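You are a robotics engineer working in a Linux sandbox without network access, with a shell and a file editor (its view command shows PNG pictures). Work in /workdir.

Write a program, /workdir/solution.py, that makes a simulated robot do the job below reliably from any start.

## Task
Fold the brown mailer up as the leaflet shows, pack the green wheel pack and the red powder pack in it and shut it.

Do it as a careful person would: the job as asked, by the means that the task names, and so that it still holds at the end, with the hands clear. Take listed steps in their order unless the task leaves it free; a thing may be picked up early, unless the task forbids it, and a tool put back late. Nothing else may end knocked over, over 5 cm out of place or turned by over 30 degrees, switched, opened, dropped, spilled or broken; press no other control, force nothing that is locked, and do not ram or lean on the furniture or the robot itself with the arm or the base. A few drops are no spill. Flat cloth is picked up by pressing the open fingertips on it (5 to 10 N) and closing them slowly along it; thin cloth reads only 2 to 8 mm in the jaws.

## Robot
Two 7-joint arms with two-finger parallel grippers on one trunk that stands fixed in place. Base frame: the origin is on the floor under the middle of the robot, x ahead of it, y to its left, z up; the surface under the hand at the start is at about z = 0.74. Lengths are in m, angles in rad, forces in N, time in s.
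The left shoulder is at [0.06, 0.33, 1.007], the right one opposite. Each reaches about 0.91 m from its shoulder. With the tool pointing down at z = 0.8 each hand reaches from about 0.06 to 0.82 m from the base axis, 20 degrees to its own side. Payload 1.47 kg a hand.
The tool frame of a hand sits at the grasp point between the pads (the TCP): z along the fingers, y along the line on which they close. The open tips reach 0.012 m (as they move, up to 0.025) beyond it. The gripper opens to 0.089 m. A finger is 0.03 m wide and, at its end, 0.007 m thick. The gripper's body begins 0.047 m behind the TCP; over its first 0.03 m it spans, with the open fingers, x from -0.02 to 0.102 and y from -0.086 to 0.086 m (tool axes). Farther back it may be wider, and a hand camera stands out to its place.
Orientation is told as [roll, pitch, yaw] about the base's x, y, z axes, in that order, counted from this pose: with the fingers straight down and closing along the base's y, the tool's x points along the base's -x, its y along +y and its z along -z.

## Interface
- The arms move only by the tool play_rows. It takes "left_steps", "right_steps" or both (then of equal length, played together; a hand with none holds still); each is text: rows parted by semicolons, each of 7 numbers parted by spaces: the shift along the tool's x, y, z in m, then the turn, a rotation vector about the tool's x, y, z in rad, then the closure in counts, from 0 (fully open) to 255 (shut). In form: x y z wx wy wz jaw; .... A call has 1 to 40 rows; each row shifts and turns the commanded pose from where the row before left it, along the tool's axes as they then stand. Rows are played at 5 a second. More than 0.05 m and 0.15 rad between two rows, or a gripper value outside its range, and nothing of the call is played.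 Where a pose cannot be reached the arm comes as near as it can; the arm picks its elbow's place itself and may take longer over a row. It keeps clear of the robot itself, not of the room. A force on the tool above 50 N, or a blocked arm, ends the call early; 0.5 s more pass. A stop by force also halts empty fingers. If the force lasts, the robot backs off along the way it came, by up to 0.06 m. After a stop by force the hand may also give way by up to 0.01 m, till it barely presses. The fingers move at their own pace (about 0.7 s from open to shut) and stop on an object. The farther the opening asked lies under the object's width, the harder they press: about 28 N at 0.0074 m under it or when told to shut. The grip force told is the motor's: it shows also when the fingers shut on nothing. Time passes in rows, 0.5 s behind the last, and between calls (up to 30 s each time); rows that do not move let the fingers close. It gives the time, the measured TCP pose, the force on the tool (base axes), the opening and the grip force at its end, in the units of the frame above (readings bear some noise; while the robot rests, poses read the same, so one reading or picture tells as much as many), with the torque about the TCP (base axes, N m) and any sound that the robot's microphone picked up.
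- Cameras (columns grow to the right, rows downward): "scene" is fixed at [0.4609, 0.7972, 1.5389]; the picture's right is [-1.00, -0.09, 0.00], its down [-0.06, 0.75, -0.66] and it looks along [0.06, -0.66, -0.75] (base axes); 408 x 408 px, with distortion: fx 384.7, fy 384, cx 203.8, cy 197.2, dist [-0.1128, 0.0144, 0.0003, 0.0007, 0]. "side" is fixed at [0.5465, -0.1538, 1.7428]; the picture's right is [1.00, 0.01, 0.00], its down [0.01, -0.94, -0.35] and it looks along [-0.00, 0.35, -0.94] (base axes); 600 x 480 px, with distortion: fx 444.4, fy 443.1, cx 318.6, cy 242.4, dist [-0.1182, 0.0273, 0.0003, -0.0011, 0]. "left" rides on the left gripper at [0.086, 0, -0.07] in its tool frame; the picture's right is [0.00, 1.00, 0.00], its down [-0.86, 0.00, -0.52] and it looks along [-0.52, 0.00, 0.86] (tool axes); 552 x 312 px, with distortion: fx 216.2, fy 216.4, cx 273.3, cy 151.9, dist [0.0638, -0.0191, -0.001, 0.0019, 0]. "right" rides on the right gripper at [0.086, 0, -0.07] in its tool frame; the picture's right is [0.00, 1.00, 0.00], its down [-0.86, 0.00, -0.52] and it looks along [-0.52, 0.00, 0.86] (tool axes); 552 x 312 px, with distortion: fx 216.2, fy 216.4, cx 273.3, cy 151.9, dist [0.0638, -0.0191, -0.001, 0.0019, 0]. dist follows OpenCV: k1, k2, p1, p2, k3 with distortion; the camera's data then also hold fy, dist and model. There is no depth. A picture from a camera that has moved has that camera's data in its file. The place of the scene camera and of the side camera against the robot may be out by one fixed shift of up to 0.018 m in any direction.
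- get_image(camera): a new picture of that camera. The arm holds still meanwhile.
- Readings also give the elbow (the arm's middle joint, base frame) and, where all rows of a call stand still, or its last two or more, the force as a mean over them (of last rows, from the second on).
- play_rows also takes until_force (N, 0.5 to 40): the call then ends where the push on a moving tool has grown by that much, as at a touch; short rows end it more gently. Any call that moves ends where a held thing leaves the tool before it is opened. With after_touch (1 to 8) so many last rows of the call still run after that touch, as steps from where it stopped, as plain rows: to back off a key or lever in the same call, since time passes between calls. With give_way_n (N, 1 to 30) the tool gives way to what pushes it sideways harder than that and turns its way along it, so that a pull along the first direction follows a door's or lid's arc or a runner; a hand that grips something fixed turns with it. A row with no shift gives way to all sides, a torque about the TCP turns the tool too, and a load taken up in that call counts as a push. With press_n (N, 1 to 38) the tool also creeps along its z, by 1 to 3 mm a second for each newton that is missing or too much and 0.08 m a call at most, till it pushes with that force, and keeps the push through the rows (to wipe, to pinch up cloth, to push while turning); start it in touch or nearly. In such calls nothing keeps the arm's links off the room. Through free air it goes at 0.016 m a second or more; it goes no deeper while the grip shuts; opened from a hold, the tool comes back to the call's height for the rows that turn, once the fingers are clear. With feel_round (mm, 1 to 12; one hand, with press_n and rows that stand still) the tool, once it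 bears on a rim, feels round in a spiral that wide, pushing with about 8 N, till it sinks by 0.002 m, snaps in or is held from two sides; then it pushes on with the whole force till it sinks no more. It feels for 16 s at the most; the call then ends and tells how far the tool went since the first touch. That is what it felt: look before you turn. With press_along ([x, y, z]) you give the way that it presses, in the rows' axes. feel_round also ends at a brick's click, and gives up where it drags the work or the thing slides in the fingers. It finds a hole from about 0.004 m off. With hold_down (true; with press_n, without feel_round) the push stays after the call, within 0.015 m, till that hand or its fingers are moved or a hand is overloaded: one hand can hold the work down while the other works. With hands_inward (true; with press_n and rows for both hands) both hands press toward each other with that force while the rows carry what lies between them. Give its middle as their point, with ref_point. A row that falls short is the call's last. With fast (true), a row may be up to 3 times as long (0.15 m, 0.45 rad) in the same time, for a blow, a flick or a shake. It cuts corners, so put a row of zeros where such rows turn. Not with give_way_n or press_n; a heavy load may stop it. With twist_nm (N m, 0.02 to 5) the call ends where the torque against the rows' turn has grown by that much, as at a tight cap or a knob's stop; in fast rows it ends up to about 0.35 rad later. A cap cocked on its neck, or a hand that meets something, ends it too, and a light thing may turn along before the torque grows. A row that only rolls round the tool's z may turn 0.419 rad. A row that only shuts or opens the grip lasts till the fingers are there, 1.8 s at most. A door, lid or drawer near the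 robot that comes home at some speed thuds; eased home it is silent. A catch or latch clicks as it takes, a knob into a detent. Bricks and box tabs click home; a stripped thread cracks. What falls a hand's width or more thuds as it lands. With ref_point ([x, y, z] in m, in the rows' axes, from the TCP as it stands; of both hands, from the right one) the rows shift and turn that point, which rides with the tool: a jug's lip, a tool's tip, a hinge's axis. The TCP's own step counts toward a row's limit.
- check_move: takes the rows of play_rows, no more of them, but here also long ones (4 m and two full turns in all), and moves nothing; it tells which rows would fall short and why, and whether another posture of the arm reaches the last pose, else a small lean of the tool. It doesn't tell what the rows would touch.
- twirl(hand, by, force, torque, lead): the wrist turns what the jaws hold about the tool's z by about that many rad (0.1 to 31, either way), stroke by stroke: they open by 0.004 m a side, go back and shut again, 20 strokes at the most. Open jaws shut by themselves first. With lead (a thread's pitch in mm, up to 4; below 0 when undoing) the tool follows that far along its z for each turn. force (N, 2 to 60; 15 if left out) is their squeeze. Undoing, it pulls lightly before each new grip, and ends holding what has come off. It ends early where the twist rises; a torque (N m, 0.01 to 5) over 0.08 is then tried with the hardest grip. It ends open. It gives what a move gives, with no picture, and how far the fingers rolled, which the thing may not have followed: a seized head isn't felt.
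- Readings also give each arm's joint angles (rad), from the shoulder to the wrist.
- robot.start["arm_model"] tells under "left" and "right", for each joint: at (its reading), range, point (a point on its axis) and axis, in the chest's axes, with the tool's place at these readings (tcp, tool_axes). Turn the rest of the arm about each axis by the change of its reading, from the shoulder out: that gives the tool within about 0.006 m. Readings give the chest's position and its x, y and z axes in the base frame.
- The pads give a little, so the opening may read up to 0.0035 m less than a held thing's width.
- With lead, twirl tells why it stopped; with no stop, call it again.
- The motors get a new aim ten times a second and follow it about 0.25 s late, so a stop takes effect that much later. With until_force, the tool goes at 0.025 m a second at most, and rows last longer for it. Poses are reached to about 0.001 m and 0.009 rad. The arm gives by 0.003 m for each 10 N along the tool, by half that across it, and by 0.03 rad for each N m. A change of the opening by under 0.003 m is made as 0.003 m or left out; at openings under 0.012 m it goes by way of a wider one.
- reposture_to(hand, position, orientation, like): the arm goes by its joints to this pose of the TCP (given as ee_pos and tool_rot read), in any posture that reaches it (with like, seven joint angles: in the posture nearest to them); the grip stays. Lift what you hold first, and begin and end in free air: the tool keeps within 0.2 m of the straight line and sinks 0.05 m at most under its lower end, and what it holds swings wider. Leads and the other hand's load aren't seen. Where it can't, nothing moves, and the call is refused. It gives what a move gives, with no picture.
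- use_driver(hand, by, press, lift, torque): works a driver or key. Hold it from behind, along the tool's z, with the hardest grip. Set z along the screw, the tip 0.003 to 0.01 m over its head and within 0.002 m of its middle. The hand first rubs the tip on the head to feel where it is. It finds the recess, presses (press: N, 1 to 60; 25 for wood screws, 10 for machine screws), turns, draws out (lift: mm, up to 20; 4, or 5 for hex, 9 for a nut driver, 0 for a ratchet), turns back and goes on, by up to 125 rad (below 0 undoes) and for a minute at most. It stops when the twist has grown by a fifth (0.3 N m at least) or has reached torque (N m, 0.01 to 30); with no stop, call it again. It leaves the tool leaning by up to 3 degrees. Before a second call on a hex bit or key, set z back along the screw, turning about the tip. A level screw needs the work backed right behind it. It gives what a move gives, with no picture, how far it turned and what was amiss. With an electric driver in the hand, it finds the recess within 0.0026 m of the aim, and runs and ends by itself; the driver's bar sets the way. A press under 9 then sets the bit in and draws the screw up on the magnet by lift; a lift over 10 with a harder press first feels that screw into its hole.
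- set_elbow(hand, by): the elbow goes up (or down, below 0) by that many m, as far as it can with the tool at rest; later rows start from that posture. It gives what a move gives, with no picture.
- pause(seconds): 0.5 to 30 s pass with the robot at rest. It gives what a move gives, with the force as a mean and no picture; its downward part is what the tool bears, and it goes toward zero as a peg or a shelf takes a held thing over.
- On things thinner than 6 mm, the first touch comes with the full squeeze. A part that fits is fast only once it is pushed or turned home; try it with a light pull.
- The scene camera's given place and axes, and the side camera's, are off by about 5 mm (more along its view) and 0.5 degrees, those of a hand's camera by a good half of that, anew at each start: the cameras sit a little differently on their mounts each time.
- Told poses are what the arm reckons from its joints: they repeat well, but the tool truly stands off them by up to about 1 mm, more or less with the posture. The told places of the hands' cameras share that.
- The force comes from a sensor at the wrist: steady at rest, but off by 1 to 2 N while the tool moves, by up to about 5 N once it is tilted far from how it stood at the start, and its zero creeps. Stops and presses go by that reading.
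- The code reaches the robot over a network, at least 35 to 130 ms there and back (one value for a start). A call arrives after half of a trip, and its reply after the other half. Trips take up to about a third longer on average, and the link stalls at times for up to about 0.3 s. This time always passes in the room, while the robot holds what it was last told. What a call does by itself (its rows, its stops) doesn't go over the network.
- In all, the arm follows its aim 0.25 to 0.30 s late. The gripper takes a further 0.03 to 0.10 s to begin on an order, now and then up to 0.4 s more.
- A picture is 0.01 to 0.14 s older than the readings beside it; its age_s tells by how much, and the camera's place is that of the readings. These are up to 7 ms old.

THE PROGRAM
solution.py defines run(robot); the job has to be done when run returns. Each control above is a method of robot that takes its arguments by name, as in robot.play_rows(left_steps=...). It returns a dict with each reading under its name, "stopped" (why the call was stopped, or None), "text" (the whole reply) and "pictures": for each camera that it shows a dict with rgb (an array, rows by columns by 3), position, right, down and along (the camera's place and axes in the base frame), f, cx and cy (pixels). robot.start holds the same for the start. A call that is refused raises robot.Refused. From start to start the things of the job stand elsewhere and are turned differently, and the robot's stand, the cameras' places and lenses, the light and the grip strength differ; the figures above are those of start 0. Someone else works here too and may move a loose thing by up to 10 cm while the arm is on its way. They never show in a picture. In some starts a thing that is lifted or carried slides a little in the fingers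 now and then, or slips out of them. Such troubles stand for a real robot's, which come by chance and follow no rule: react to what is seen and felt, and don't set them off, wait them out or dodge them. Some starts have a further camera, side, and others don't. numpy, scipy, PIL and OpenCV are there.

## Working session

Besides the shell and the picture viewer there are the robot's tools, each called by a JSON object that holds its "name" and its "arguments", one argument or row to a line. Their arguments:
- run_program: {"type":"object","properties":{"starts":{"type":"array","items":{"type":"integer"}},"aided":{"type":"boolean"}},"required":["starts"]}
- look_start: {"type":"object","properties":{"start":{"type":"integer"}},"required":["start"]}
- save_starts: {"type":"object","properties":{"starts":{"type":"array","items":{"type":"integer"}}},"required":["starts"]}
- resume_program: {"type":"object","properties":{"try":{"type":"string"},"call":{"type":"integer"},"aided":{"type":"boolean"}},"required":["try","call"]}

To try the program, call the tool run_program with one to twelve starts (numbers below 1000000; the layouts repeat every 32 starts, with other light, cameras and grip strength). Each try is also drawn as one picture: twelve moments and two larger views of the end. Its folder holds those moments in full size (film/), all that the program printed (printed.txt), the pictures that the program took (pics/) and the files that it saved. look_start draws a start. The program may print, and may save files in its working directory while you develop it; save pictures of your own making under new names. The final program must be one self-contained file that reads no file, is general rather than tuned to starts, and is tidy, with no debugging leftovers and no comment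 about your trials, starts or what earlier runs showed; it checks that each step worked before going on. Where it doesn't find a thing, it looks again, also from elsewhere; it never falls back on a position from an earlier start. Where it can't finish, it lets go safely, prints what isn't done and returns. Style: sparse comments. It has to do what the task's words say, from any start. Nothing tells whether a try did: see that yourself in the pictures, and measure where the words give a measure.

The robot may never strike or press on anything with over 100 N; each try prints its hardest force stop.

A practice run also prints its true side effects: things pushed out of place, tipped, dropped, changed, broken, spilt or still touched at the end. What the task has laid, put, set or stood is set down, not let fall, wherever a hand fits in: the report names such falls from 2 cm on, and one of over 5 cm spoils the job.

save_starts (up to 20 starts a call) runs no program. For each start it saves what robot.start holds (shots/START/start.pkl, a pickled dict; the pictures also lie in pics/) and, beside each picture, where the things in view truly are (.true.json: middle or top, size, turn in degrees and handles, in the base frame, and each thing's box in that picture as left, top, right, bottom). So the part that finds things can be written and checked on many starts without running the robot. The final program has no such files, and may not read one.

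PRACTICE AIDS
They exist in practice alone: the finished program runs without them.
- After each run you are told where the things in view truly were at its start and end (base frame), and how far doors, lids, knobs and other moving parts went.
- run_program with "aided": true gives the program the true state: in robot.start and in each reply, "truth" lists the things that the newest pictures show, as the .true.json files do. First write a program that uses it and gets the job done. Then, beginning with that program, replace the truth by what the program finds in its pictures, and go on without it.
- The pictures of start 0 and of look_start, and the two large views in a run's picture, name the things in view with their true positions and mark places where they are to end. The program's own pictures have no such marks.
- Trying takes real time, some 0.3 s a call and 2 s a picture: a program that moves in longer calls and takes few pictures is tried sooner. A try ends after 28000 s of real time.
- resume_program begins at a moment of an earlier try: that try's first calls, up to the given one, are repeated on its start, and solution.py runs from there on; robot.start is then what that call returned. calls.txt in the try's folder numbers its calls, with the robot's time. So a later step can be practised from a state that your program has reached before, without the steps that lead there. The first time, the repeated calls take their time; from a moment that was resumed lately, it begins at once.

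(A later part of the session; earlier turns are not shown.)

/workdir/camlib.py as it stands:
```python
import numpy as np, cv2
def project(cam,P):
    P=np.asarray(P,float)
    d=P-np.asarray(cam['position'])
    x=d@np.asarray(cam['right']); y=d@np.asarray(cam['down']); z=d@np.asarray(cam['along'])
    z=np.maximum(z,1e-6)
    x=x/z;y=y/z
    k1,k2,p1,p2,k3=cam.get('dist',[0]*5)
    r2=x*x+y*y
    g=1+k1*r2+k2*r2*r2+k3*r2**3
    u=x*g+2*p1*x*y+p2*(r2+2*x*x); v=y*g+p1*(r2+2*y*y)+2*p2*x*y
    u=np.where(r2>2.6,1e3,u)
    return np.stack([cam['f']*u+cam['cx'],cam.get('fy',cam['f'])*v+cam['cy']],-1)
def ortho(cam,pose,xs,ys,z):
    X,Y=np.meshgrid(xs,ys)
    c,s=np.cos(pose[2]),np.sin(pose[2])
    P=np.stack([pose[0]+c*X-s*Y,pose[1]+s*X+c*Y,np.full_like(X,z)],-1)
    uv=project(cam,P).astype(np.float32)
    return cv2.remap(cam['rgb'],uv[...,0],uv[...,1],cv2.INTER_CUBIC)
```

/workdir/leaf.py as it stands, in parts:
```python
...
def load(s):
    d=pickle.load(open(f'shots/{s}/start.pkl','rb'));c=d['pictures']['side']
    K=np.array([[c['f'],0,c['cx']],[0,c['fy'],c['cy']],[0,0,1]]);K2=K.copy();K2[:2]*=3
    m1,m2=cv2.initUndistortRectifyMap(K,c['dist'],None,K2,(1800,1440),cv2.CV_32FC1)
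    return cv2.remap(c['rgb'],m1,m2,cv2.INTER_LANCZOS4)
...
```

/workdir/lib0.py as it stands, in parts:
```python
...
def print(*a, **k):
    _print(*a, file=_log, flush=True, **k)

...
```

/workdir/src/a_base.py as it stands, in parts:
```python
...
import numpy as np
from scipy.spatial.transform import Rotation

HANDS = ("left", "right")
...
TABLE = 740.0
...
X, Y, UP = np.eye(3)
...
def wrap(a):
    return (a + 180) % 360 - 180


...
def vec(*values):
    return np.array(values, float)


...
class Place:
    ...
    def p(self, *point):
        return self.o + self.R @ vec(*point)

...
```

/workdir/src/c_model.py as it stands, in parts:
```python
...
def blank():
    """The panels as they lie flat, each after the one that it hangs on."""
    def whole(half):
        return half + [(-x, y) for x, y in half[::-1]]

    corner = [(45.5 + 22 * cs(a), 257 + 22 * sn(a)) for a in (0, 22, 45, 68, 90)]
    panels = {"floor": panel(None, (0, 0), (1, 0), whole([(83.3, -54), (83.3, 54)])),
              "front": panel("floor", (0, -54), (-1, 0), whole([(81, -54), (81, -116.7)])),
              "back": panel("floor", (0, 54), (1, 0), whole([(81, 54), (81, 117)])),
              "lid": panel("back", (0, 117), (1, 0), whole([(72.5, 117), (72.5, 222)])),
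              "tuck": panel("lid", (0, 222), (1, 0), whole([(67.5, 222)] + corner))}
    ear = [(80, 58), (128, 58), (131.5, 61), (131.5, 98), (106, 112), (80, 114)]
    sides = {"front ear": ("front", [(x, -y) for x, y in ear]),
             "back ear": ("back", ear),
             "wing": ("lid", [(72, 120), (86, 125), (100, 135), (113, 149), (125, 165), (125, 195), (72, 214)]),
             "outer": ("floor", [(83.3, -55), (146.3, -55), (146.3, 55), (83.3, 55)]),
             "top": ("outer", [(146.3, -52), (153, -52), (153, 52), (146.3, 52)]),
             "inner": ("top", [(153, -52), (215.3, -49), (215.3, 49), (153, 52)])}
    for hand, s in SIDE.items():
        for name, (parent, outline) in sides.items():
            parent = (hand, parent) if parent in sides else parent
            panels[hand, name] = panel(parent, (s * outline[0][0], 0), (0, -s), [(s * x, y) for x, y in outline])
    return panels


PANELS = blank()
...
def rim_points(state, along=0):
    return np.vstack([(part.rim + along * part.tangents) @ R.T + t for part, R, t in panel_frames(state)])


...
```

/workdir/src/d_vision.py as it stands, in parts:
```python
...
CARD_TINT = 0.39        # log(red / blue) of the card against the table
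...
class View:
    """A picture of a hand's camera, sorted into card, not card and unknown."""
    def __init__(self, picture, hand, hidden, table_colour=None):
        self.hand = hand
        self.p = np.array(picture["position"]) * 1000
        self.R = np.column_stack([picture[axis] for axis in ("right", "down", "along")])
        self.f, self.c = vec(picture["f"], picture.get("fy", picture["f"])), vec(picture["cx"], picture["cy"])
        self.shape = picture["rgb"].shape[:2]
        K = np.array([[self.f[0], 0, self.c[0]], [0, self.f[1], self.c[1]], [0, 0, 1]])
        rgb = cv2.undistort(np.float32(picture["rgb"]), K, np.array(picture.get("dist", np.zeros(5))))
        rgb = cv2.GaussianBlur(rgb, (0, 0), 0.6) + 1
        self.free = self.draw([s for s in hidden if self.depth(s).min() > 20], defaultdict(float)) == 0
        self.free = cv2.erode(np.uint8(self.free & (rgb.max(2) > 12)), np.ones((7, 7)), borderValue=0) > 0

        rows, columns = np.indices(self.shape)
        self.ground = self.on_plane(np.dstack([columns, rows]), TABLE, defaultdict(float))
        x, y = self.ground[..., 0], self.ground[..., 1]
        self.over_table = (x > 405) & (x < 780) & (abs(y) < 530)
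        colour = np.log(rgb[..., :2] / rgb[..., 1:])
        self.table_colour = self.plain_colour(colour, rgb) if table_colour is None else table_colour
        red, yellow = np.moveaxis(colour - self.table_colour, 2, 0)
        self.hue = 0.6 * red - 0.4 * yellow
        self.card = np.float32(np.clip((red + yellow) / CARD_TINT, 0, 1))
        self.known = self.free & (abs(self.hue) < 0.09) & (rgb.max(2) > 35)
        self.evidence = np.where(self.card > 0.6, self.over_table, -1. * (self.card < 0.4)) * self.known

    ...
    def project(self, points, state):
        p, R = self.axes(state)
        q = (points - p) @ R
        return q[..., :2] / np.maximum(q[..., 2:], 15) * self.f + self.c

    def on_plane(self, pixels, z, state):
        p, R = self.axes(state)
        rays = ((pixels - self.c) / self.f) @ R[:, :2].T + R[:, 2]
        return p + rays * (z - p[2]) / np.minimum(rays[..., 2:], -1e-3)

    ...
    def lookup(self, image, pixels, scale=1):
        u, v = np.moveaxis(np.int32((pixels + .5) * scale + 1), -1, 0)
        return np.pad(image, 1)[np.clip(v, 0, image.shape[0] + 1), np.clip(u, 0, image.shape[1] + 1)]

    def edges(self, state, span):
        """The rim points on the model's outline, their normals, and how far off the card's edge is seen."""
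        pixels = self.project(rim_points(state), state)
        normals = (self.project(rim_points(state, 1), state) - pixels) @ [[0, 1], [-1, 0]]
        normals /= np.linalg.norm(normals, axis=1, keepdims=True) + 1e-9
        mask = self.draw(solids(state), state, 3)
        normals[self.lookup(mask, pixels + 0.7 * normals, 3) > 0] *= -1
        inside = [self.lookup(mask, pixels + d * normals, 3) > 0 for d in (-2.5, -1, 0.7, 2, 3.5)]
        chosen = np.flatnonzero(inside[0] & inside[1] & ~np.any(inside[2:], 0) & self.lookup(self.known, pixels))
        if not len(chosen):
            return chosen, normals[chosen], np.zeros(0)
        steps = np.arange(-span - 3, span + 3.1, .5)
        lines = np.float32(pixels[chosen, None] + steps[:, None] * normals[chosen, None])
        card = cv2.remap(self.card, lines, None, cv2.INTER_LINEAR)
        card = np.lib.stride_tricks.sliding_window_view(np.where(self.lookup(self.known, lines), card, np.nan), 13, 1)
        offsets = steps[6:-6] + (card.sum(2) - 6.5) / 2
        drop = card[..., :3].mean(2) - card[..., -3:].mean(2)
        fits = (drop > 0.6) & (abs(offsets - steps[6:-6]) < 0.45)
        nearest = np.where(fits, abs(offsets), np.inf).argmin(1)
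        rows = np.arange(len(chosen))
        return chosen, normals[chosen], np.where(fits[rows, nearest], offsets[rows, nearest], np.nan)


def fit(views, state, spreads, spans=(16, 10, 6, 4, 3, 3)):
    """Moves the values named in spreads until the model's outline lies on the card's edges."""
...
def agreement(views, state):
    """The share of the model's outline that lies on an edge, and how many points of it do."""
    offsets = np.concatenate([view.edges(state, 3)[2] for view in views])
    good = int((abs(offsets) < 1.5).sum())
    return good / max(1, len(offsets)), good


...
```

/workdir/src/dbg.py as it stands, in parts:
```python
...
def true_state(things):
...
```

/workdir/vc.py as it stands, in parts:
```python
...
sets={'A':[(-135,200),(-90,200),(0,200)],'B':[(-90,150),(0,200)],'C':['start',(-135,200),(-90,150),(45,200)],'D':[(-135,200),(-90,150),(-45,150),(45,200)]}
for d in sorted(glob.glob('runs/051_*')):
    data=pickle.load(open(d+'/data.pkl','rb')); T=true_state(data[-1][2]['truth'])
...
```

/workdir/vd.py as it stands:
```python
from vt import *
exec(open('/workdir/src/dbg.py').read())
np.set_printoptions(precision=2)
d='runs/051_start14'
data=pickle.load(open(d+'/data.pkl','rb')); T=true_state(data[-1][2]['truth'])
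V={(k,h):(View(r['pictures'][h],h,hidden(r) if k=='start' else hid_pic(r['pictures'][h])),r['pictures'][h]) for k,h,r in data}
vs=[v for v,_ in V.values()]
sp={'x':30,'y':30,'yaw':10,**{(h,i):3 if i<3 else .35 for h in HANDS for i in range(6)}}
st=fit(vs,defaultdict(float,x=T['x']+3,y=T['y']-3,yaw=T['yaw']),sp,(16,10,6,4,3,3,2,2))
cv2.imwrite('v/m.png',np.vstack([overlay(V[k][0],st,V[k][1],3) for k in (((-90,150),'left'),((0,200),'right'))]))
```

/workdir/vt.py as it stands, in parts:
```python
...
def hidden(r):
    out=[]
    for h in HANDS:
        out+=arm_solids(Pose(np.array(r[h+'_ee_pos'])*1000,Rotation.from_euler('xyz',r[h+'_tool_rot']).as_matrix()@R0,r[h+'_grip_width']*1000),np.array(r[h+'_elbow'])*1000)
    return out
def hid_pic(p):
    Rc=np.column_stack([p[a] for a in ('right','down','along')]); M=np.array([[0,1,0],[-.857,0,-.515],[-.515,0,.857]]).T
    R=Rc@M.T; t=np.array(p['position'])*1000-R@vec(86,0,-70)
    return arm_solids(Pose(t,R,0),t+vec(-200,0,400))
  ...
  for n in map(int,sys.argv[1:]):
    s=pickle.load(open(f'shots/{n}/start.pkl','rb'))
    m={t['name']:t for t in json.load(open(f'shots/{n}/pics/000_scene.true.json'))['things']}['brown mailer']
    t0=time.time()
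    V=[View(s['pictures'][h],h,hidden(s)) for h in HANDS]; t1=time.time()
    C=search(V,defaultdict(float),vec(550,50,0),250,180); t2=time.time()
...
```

View /workdir/v/m.png

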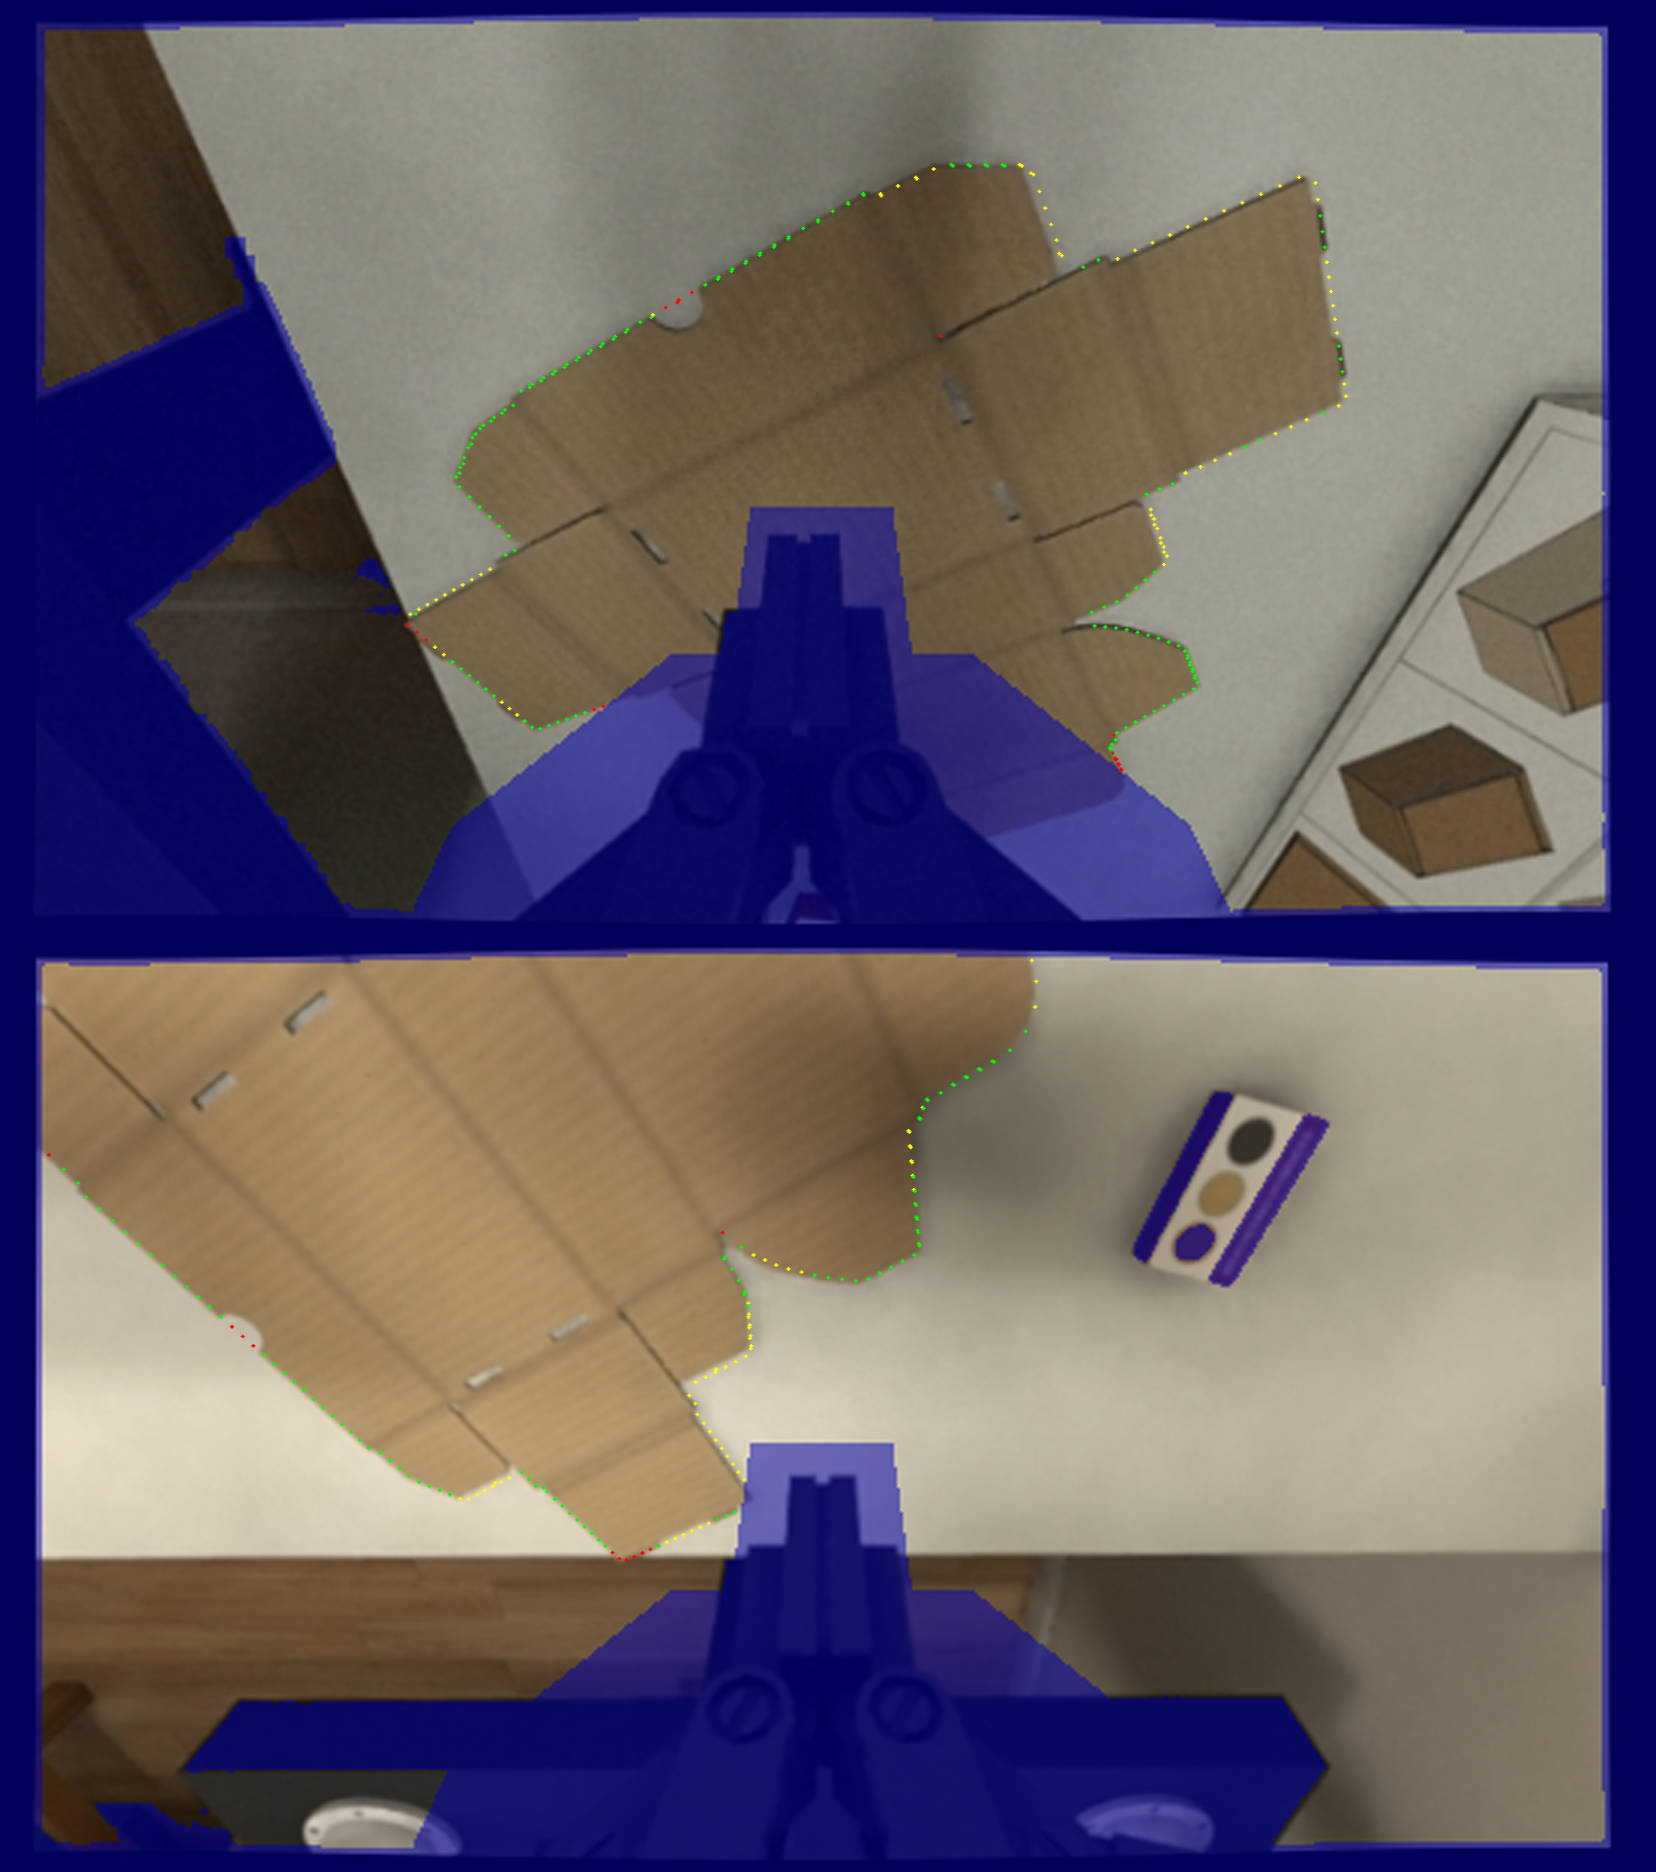

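```bash
cd /workdir && python3 - <<'EOF'
s=open('src/d_vision.py').read()
s=s.replace("""        self.known = self.free &""","""        self.bare = np.float32(rgb[..., 2] - rgb[..., 0] * np.exp(-CARD_TINT - self.table_colour.sum()))
        self.known = self.free &""")
a=s.index("        card = cv2.remap(self.card"); b=s.index("        nearest = np.where(fits")
s=s[:a]+"""        known = self.lookup(self.known, lines)
        card, bare = (sliding_window_view(np.where(known, cv2.remap(image, lines, None, cv2.INTER_LINEAR), np.nan), 13, 1)
                      for image in (self.card, self.bare))
        inner, outer = bare[..., :2].mean(2), bare[..., -2:].mean(2)
        offsets = steps[6:-6] + (6.5 - 13 * (bare.mean(2) - inner) / np.maximum(outer - inner, 1)) / 2
        drop = card[..., :3].mean(2) - card[..., -3:].mean(2)
        fits = (drop > 0.55) & (abs(offsets - steps[6:-6]) < 0.3)
"""+s[b:]
open('src/d_vision.py','w').write(s)
s=open('src/a_base.py').read()
s=s.replace("from scipy","from numpy.lib.stride_tricks import sliding_window_view\nfrom scipy")
open('src/a_base.py','w').write(s)
EOF
cat > ve.py <<'EOF'
from vt import *
exec(open('/workdir/src/dbg.py').read())
np.set_printoptions(precision=2)
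import glob
res=defaultdict(list); near=[]
P0=rim_points(defaultdict(float)); P0[:,2]-=TABLE
names=[k for k,p in PANELS.items() for _ in p.rim]
for d in sorted(glob.glob('runs/051_*')):
    data=pickle.load(open(d+'/data.pkl','rb')); T=true_state(data[-1][2]['truth'])
    vs=[View(r['pictures'][h],h,hidden(r) if k=='start' else hid_pic(r['pictures'][h])) for k,h,r in data]
    sp={'x':30,'y':30,'yaw':10,**{(h,i):3 if i<3 else .35 for h in HANDS for i in range(6)}}
    st=fit(vs,defaultdict(float,x=T['x']+3,y=T['y']-3,yaw=T['yaw']),sp,(16,10,6,4,3,3,2,2))
    allo=[]
    for v in vs:
        ch,n,off=v.edges(st,3); P=rim_points(st)[ch]; px=v.project(P,st); ok=np.isfinite(off); allo+=list(off[ok])
        Q=v.on_plane(px+n*np.nan_to_num(off)[:,None],P[:,2:],st); t=(rim_points(st,1)-rim_points(st))[ch]; nn=np.cross(t,UP)
        sg=np.sign(((v.project(P+nn,st)-px)*n).sum(1)); e=((Q-P)*nn).sum(1)*sg
        for i,x,o in zip(ch,e,ok):
            if o: res[names[i] if isinstance(names[i],str) else names[i][1],round(abs(P0[i,0])),round(P0[i,1])].append(x); near.append((P0[i,2],x))
    print(d,vec(st['x']-T['x'],st['y']-T['y'],wrap(st['yaw']-T['yaw'])),'%.2f'%agreement(vs,st)[0],'mean %.2f sd %.2f'%(np.mean(allo),np.std(allo)))
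near=np.array(near); print('low',near[near[:,0]<1,1].mean(),'high',near[near[:,0]>1,1].mean())
cur=None
for k,v in res.items() if 0 else sorted(res.items()):
    if len(v)<25: continue
    if k[0]!=cur: cur=k[0]; print('\n'+cur,end=': ')
    print('(%d,%d)%+.1f'%(k[1],k[2],np.median(v)),end=' ')
EOF
python3 ve.py
```

```text
runs/051_start0 [-1.03  0.24  0.19] 0.84 mean -0.07 sd 0.90
runs/051_start1 [0.89 0.23 0.31] 0.86 mean 0.26 sd 0.87
runs/051_start10 [-0.47  1.09 -0.02] 0.77 mean 0.02 sd 0.94
runs/051_start12 [ 1.86 -0.5   0.01] 0.88 mean 0.12 sd 0.80
runs/051_start14 [-1.23 -0.33  0.1 ] 0.83 mean -0.08 sd 0.86
runs/051_start18 [-0.5  -1.32  0.13] 0.80 mean -0.05 sd 0.99
runs/051_start22 [ 0.11 -1.43  0.18] 0.84 mean -0.08 sd 0.89
runs/051_start24 [-0.01 -1.96 -0.22] 0.84 mean -0.14 sd 0.91
low 0.035691776752800025 high -0.037423074106856274

back ear: (83,114)+0.5 (90,113)+0.7 (96,113)+1.0 (103,112)+1.0 (109,111)+0.3 (114,108)+0.2 (119,105)+0.1 (124,102)+0.1 (129,99)-0.3 (130,60)-1.9 (132,64)-1.7 (132,70)-1.6 (132,76)-1.6 (132,83)-1.6 (132,89)-1.7 (132,95)-1.7 
front: (6,-117)-5.6 (12,-117)-0.2 (18,-117)+0.0 (24,-117)+0.0 (30,-117)+0.0 (36,-117)+0.0 (42,-117)+0.0 (48,-117)+0.0 (54,-117)+0.0 (60,-117)+0.0 (66,-117)-0.0 (72,-117)-0.0 (78,-117)-0.2 
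front ear: (83,-114)+0.8 (90,-113)+0.7 (96,-113)+0.8 (103,-112)+0.8 (109,-111)+0.3 (114,-108)+0.2 (119,-105)+0.1 (124,-102)+0.1 (129,-99)-0.2 (130,-60)-1.0 (132,-95)-1.5 (132,-89)-1.4 (132,-83)-1.5 (132,-76)-1.5 (132,-70)-1.5 (132,-64)-1.6 
inner: (156,-52)-1.0 (156,52)-0.7 (162,-52)-0.9 (162,52)-0.5 (169,-51)-0.9 (169,51)-0.5 (175,-51)-0.8 (175,51)-0.5 (181,-51)-0.9 (181,51)-0.5 (187,-50)-0.9 (187,50)-0.5 (193,-50)-0.9 (193,50)-0.5 (200,-50)-0.9 (200,50)-0.5 (206,-49)-0.9 (206,49)-0.5 (212,-49)-1.1 (212,49)-0.6 (215,-46)-1.0 (215,-40)-0.6 (215,-34)+1.5 (215,-28)+1.7 (215,-21)+1.4 (215,-15)-0.8 (215,-9)-1.0 (215,-3)-1.1 (215,3)-1.1 (215,9)-1.2 (215,15)-1.1 (215,21)+1.4 (215,28)+1.6 (215,34)+1.5 (215,40)-0.6 (215,46)-1.3 
lid: (69,222)-0.0 (72,120)+2.6 (72,219)+0.1 
outer: (132,-55)+0.1 (132,55)+0.4 (138,-55)+0.2 (138,55)+0.6 (143,-55)+0.1 (143,55)+0.5 (146,-52)+0.3 
top: (150,-52)-0.6 (150,52)-0.2 
tuck: (0,279)-0.5 (6,279)-0.5 (12,279)-0.5 (18,279)-0.5 (24,279)-0.5 (30,279)-0.5 (36,279)-0.6 (42,279)-0.5 (50,278)-0.6 (57,275)-0.6 (63,269)-0.5 (67,261)-0.2 (68,225)+0.1 (68,231)-0.1 (68,237)-0.1 (68,242)-0.0 (68,248)-0.0 (68,254)-0.1 
wing: (75,213)+1.1 (81,211)+0.9 (82,124)+1.5 (87,209)+1.0 (88,127)+2.1 (93,130)+2.5 (93,207)+1.0 (98,133)+2.4 (98,204)+1.1 (102,137)+2.3 (104,202)+1.0 (106,142)+2.5 (110,200)+1.0 (111,147)+2.2 (115,152)+2.0 (116,198)+0.9 (119,157)+1.8 (122,196)+0.9 (123,162)+1.3 (125,168)+0.7 (125,174)+0.8 (125,180)+0.8 (125,186)+0.7 (125,192)+0.7 
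```

```bash
cd /workdir && python3 - <<'EOF'
s=open('src/c_model.py').read()
s=s.replace("257 + 22","256.5 + 22")
s=s.replace("whole([(81, -54), (81, -116.7)])","whole([(81, -54), (81, -116.7), (10, -116.7), (6, -108)])")
s=s.replace("[(80, 58), (128, 58), (131.5, 61), (131.5, 98), (106, 112), (80, 114)]","[(80, 58), (127, 58), (130, 61), (130, 98.7), (106, 112.8), (80, 114.7)]")
s=s.replace("[(72, 120), (86, 125), (100, 135), (113, 149), (125, 165), (125, 195), (72, 214)]","[(72, 118.5), (87, 123.3), (101.5, 133), (114.6, 147.5), (125.7, 164.2), (125.7, 195.7), (72, 215)]")
s=s.replace("[(83.3, -55), (146.3, -55), (146.3, 55), (83.3, 55)]","[(83.3, -55.3), (146.3, -55.3), (146.3, 55.3), (83.3, 55.3)]")
s=s.replace("[(146.3, -52), (153, -52), (153, 52), (146.3, 52)]","[(146.3, -51.5), (153, -51.5), (153, 51.5), (146.3, 51.5)]")
s=s.replace("[(153, -52), (215.3, -49), (215.3, 49), (153, 52)]","[(x, -y) for x, y in tabbed] + tabbed[::-1]")
s=s.replace("    sides = {","    tabbed = [(153, 51.3), (214.3, 48.2), (214.3, 37), (217, 36), (217, 19), (214.3, 18)]\n    sides = {")
open('src/c_model.py','w').write(s)
EOF
python3 ve.py | cut -c1-400; cat >> vd.py <<'EOF'
for k,(v,_) in V.items():
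    o=v.edges(st,3)[2]; s2=fit([v],st,{(v.hand,i):3 if i<3 else .5 for i in range(6)},(4,3,3)); o2=v.edges(s2,3)[2]
    print(k,len(o),np.isfinite(o).sum(),'sd %.2f -> %.2f'%(np.nanstd(o),np.nanstd(o2)),vec(*(s2[v.hand,i]-st[v.hand,i] for i in range(6))))
EOF
python3 vd.py
```

```text
runs/051_start0 [-0.54 -0.6   0.38] 0.97 mean 0.07 sd 0.37
runs/051_start1 [0.44 0.81 0.3 ] 0.96 mean 0.17 sd 0.47
runs/051_start10 [-0.07  0.51  0.09] 0.88 mean 0.07 sd 0.35
runs/051_start12 [ 1.31 -0.51  0.06] 0.98 mean -0.01 sd 0.26
runs/051_start14 [-1.03 -0.03  0.09] 0.97 mean -0.05 sd 0.29
runs/051_start18 [-0.2   0.    0.11] 0.96 mean 0.01 sd 0.24
runs/051_start22 [ 0.68 -0.55  0.01] 0.98 mean 0.02 sd 0.26
runs/051_start24 [-0.57 -1.38 -0.07] 0.98 mean -0.07 sd 0.33
low 0.06354197437516493 high 0.01239609717495551

back ear: (83,114)-0.0 (90,114)+0.1 (96,114)+0.2 (103,113)+0.2 (108,111)-0.1 (113,109)-0.1 (118,106)-0.0 (123,103)+0.0 (128,60)-0.7 (128,100)-0.0 (130,64)-0.2 (130,70)-0.1 (130,77)-0.1 (130,83)-0.1 (130,89)-0.2 (130,96)-0.2 
front: (13,-117)-0.0 (19,-117)+0.1 (25,-117)+0.1 (31,-117)+0.1 (37,-117)+0.1 (43,-117)+0.1 (48,-117)+0.1 (54,-117)+0.1 (60,-117)+0.1 (66,-117)+0.0 (72,-117)+0.1 (78,-117)-0.1 
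front ear: (83,-114)+0.2 (90,-114)+0.1 (96,-114)+0.1 (103,-113)+0.1 (108,-111)-0.2 (113,-109)-0.1 (118,-106)-0.1 (123,-103)-0.0 (128,-100)-0.1 (128,-60)-0.7 (130,-96)-0.2 (130,-89)-0.2 (130,-83)-0.1 (130,-77)-0.2 (130,-70)-0.1 (130,-64)-0.2 
inner: (156,-51)-0.2 (156,51)-0.2 (162,-51)-0.1 (162,51)-0.1 (168,-51)-0.1 (168,51)-0.0 (174,-50)-0.1 (174,50)-0.0 (181,-50)-0.0 (181,50)+0.0 (187,-50)-0.0 (187,50)-0.0 (193,-49)-0.0 (193,49)-0.0 (199,-49)-0.0 (199,49)-0.0 (205,-49)-0.0 (205,49)+0.0 (211,-48)+0.0 (211,48)-0.0 (214,-45)-0.3 (214,45)-0.3 (217,-33)-0.1 (217,-28)-0.1 (217,-22)-0.1 (217,22)-0.1 (217,28)-0.1 (217,33)-0.1 
lid: (69,222)+0.3 (72,219)+0.2 
outer: (132,-55)-0.0 (132,55)+0.1 (138,-55)+0.0 (138,55)+0.1 (143,-55)-0.1 (143,55)+0.0 (146,-52)+0.7 (146,52)+1.0 
top: (150,-52)-0.1 (150,52)-0.0 
tuck: (0,278)-0.2 (6,278)-0.2 (12,278)-0.2 (18,278)-0.1 (24,278)-0.1 (30,278)-0.1 (36,278)-0.2 (42,278)-0.2 (50,278)-0.2 (57,274)-0.2 (63,268)-0.1 (67,261)-0.1 (68,225)+0.1 (68,231)-0.1 (68,236)-0.1 (68,242)-0.1 (68,248)-0.0 (68,254)-0.1 
wing: (75,214)+0.3 (80,121)-0.2 (80,212)+0.1 (84,122)-0.1 (85,210)+0.2 (89,125)+0.2 (91,208)+0.2 (94,128)+0.3 (96,206)+0.2 (99,131)+0.1 (102,204)+0.2 (104,135)-0.0 (107,202)+0.2 (108,140)+0.2 (112,145)+0.1 (112,201)+0.2 (116,150)+0.2 (118,199)+0.2 (120,156)+0.2 (123,197)+0.2 (124,161)+0.2 (126,167)+0.1 (126,174)+0.2 (126,180)+0.1 (126,186)+0.1 (126,193)+0.1 
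('start', 'left') 246 245 sd 0.25 -> 0.23 [-0.63 -0.02 -0.45  0.    0.07  0.03]
('start', 'right') 269 266 sd 0.22 -> 0.15 [-0.24 -0.72 -0.02 -0.09 -0.01 -0.05]
((-135, 200), 'left') 221 219 sd 0.32 -> 0.23 [ 0.3   0.76 -0.44  0.11  0.05  0.05]
((-135, 200), 'right') 232 230 sd 0.21 -> 0.19 [-0.15  0.12 -0.36  0.03  0.02 -0.02]
((-90, 200), 'left') 250 246 sd 0.26 -> 0.18 [ 0.6   0.16 -0.16  0.01 -0.05 -0.03]
((-90, 200), 'right') 267 260 sd 0.31 -> 0.23 [-0.67  0.16 -0.67  0.07  0.14 -0.03]
((-90, 150), 'left') 207 195 sd 0.33 -> 0.23 [ 0.88  0.16 -0.08  0.04 -0.06 -0.02]
((-90, 150), 'right') 233 229 sd 0.36 -> 0.28 [-0.73  0.48 -0.62  0.07  0.16 -0.05]
((-45, 150), 'left') 240 236 sd 0.28 -> 0.23 [ 0.27 -0.81 -0.42 -0.09 -0.09  0.04]
((-45, 150), 'right') 190 171 sd 0.24 -> 0.20 [-0.11 -0.14  0.39 -0.03 -0.    0.02]
((0, 200), 'left') 178 169 sd 0.31 -> 0.21 [ 0.23 -0.61 -0.88 -0.11 -0.11  0.02]
((0, 200), 'right') 154 149 sd 0.30 -> 0.25 [-0.41 -0.19  0.17 -0.06  0.13 -0.11]
((45, 200), 'left') 131 125 sd 0.30 -> 0.21 [-0.05  0.06 -0.73 -0.03 -0.11  0.03]
((45, 200), 'right') 151 147 sd 0.31 -> 0.26 [-0.24  0.24 -0.55 -0.06  0.08 -0.09]
```

```bash
cd /workdir && cat > t7.py <<'EOF'
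import json, numpy as np, cv2, pickle
from camlib import *
ims=[]
for n in (0,24,26,7,27,15,12,6):
    s=pickle.load(open(f'shots/{n}/start.pkl','rb'))
    xs=np.arange(.2,1.0,.004); ys=np.arange(.9,-.9,-.004)
    im=ortho(s['pictures']['scene'],(0,0,0),xs,ys,.74).copy()
    im2=ortho(s['pictures']['right'],(0,0,0),xs,ys,.74)
    m=(im2.sum(2)>0)&(ys[:,None]<-.15); im[m]=im2[m]
    for y in (-.7,-.6,-.5,-.4,0,.4,.5,.6,.7): 
        r=int((.9-y)/.004); cv2.line(im,(0,r),(12,r),(255,0,0),1); cv2.line(im,(90,r),(100,r),(255,0,0),1); cv2.putText(im,str(y),(13,r+3),0,.3,(255,0,0))
    cv2.putText(im,str(n),(150,20),0,.6,(0,0,255))
    ims.append(im)
cv2.imwrite('v/m.png',np.hstack(ims)[...,::-1])
EOF
python3 t7.py
```

```text
(no output)
```

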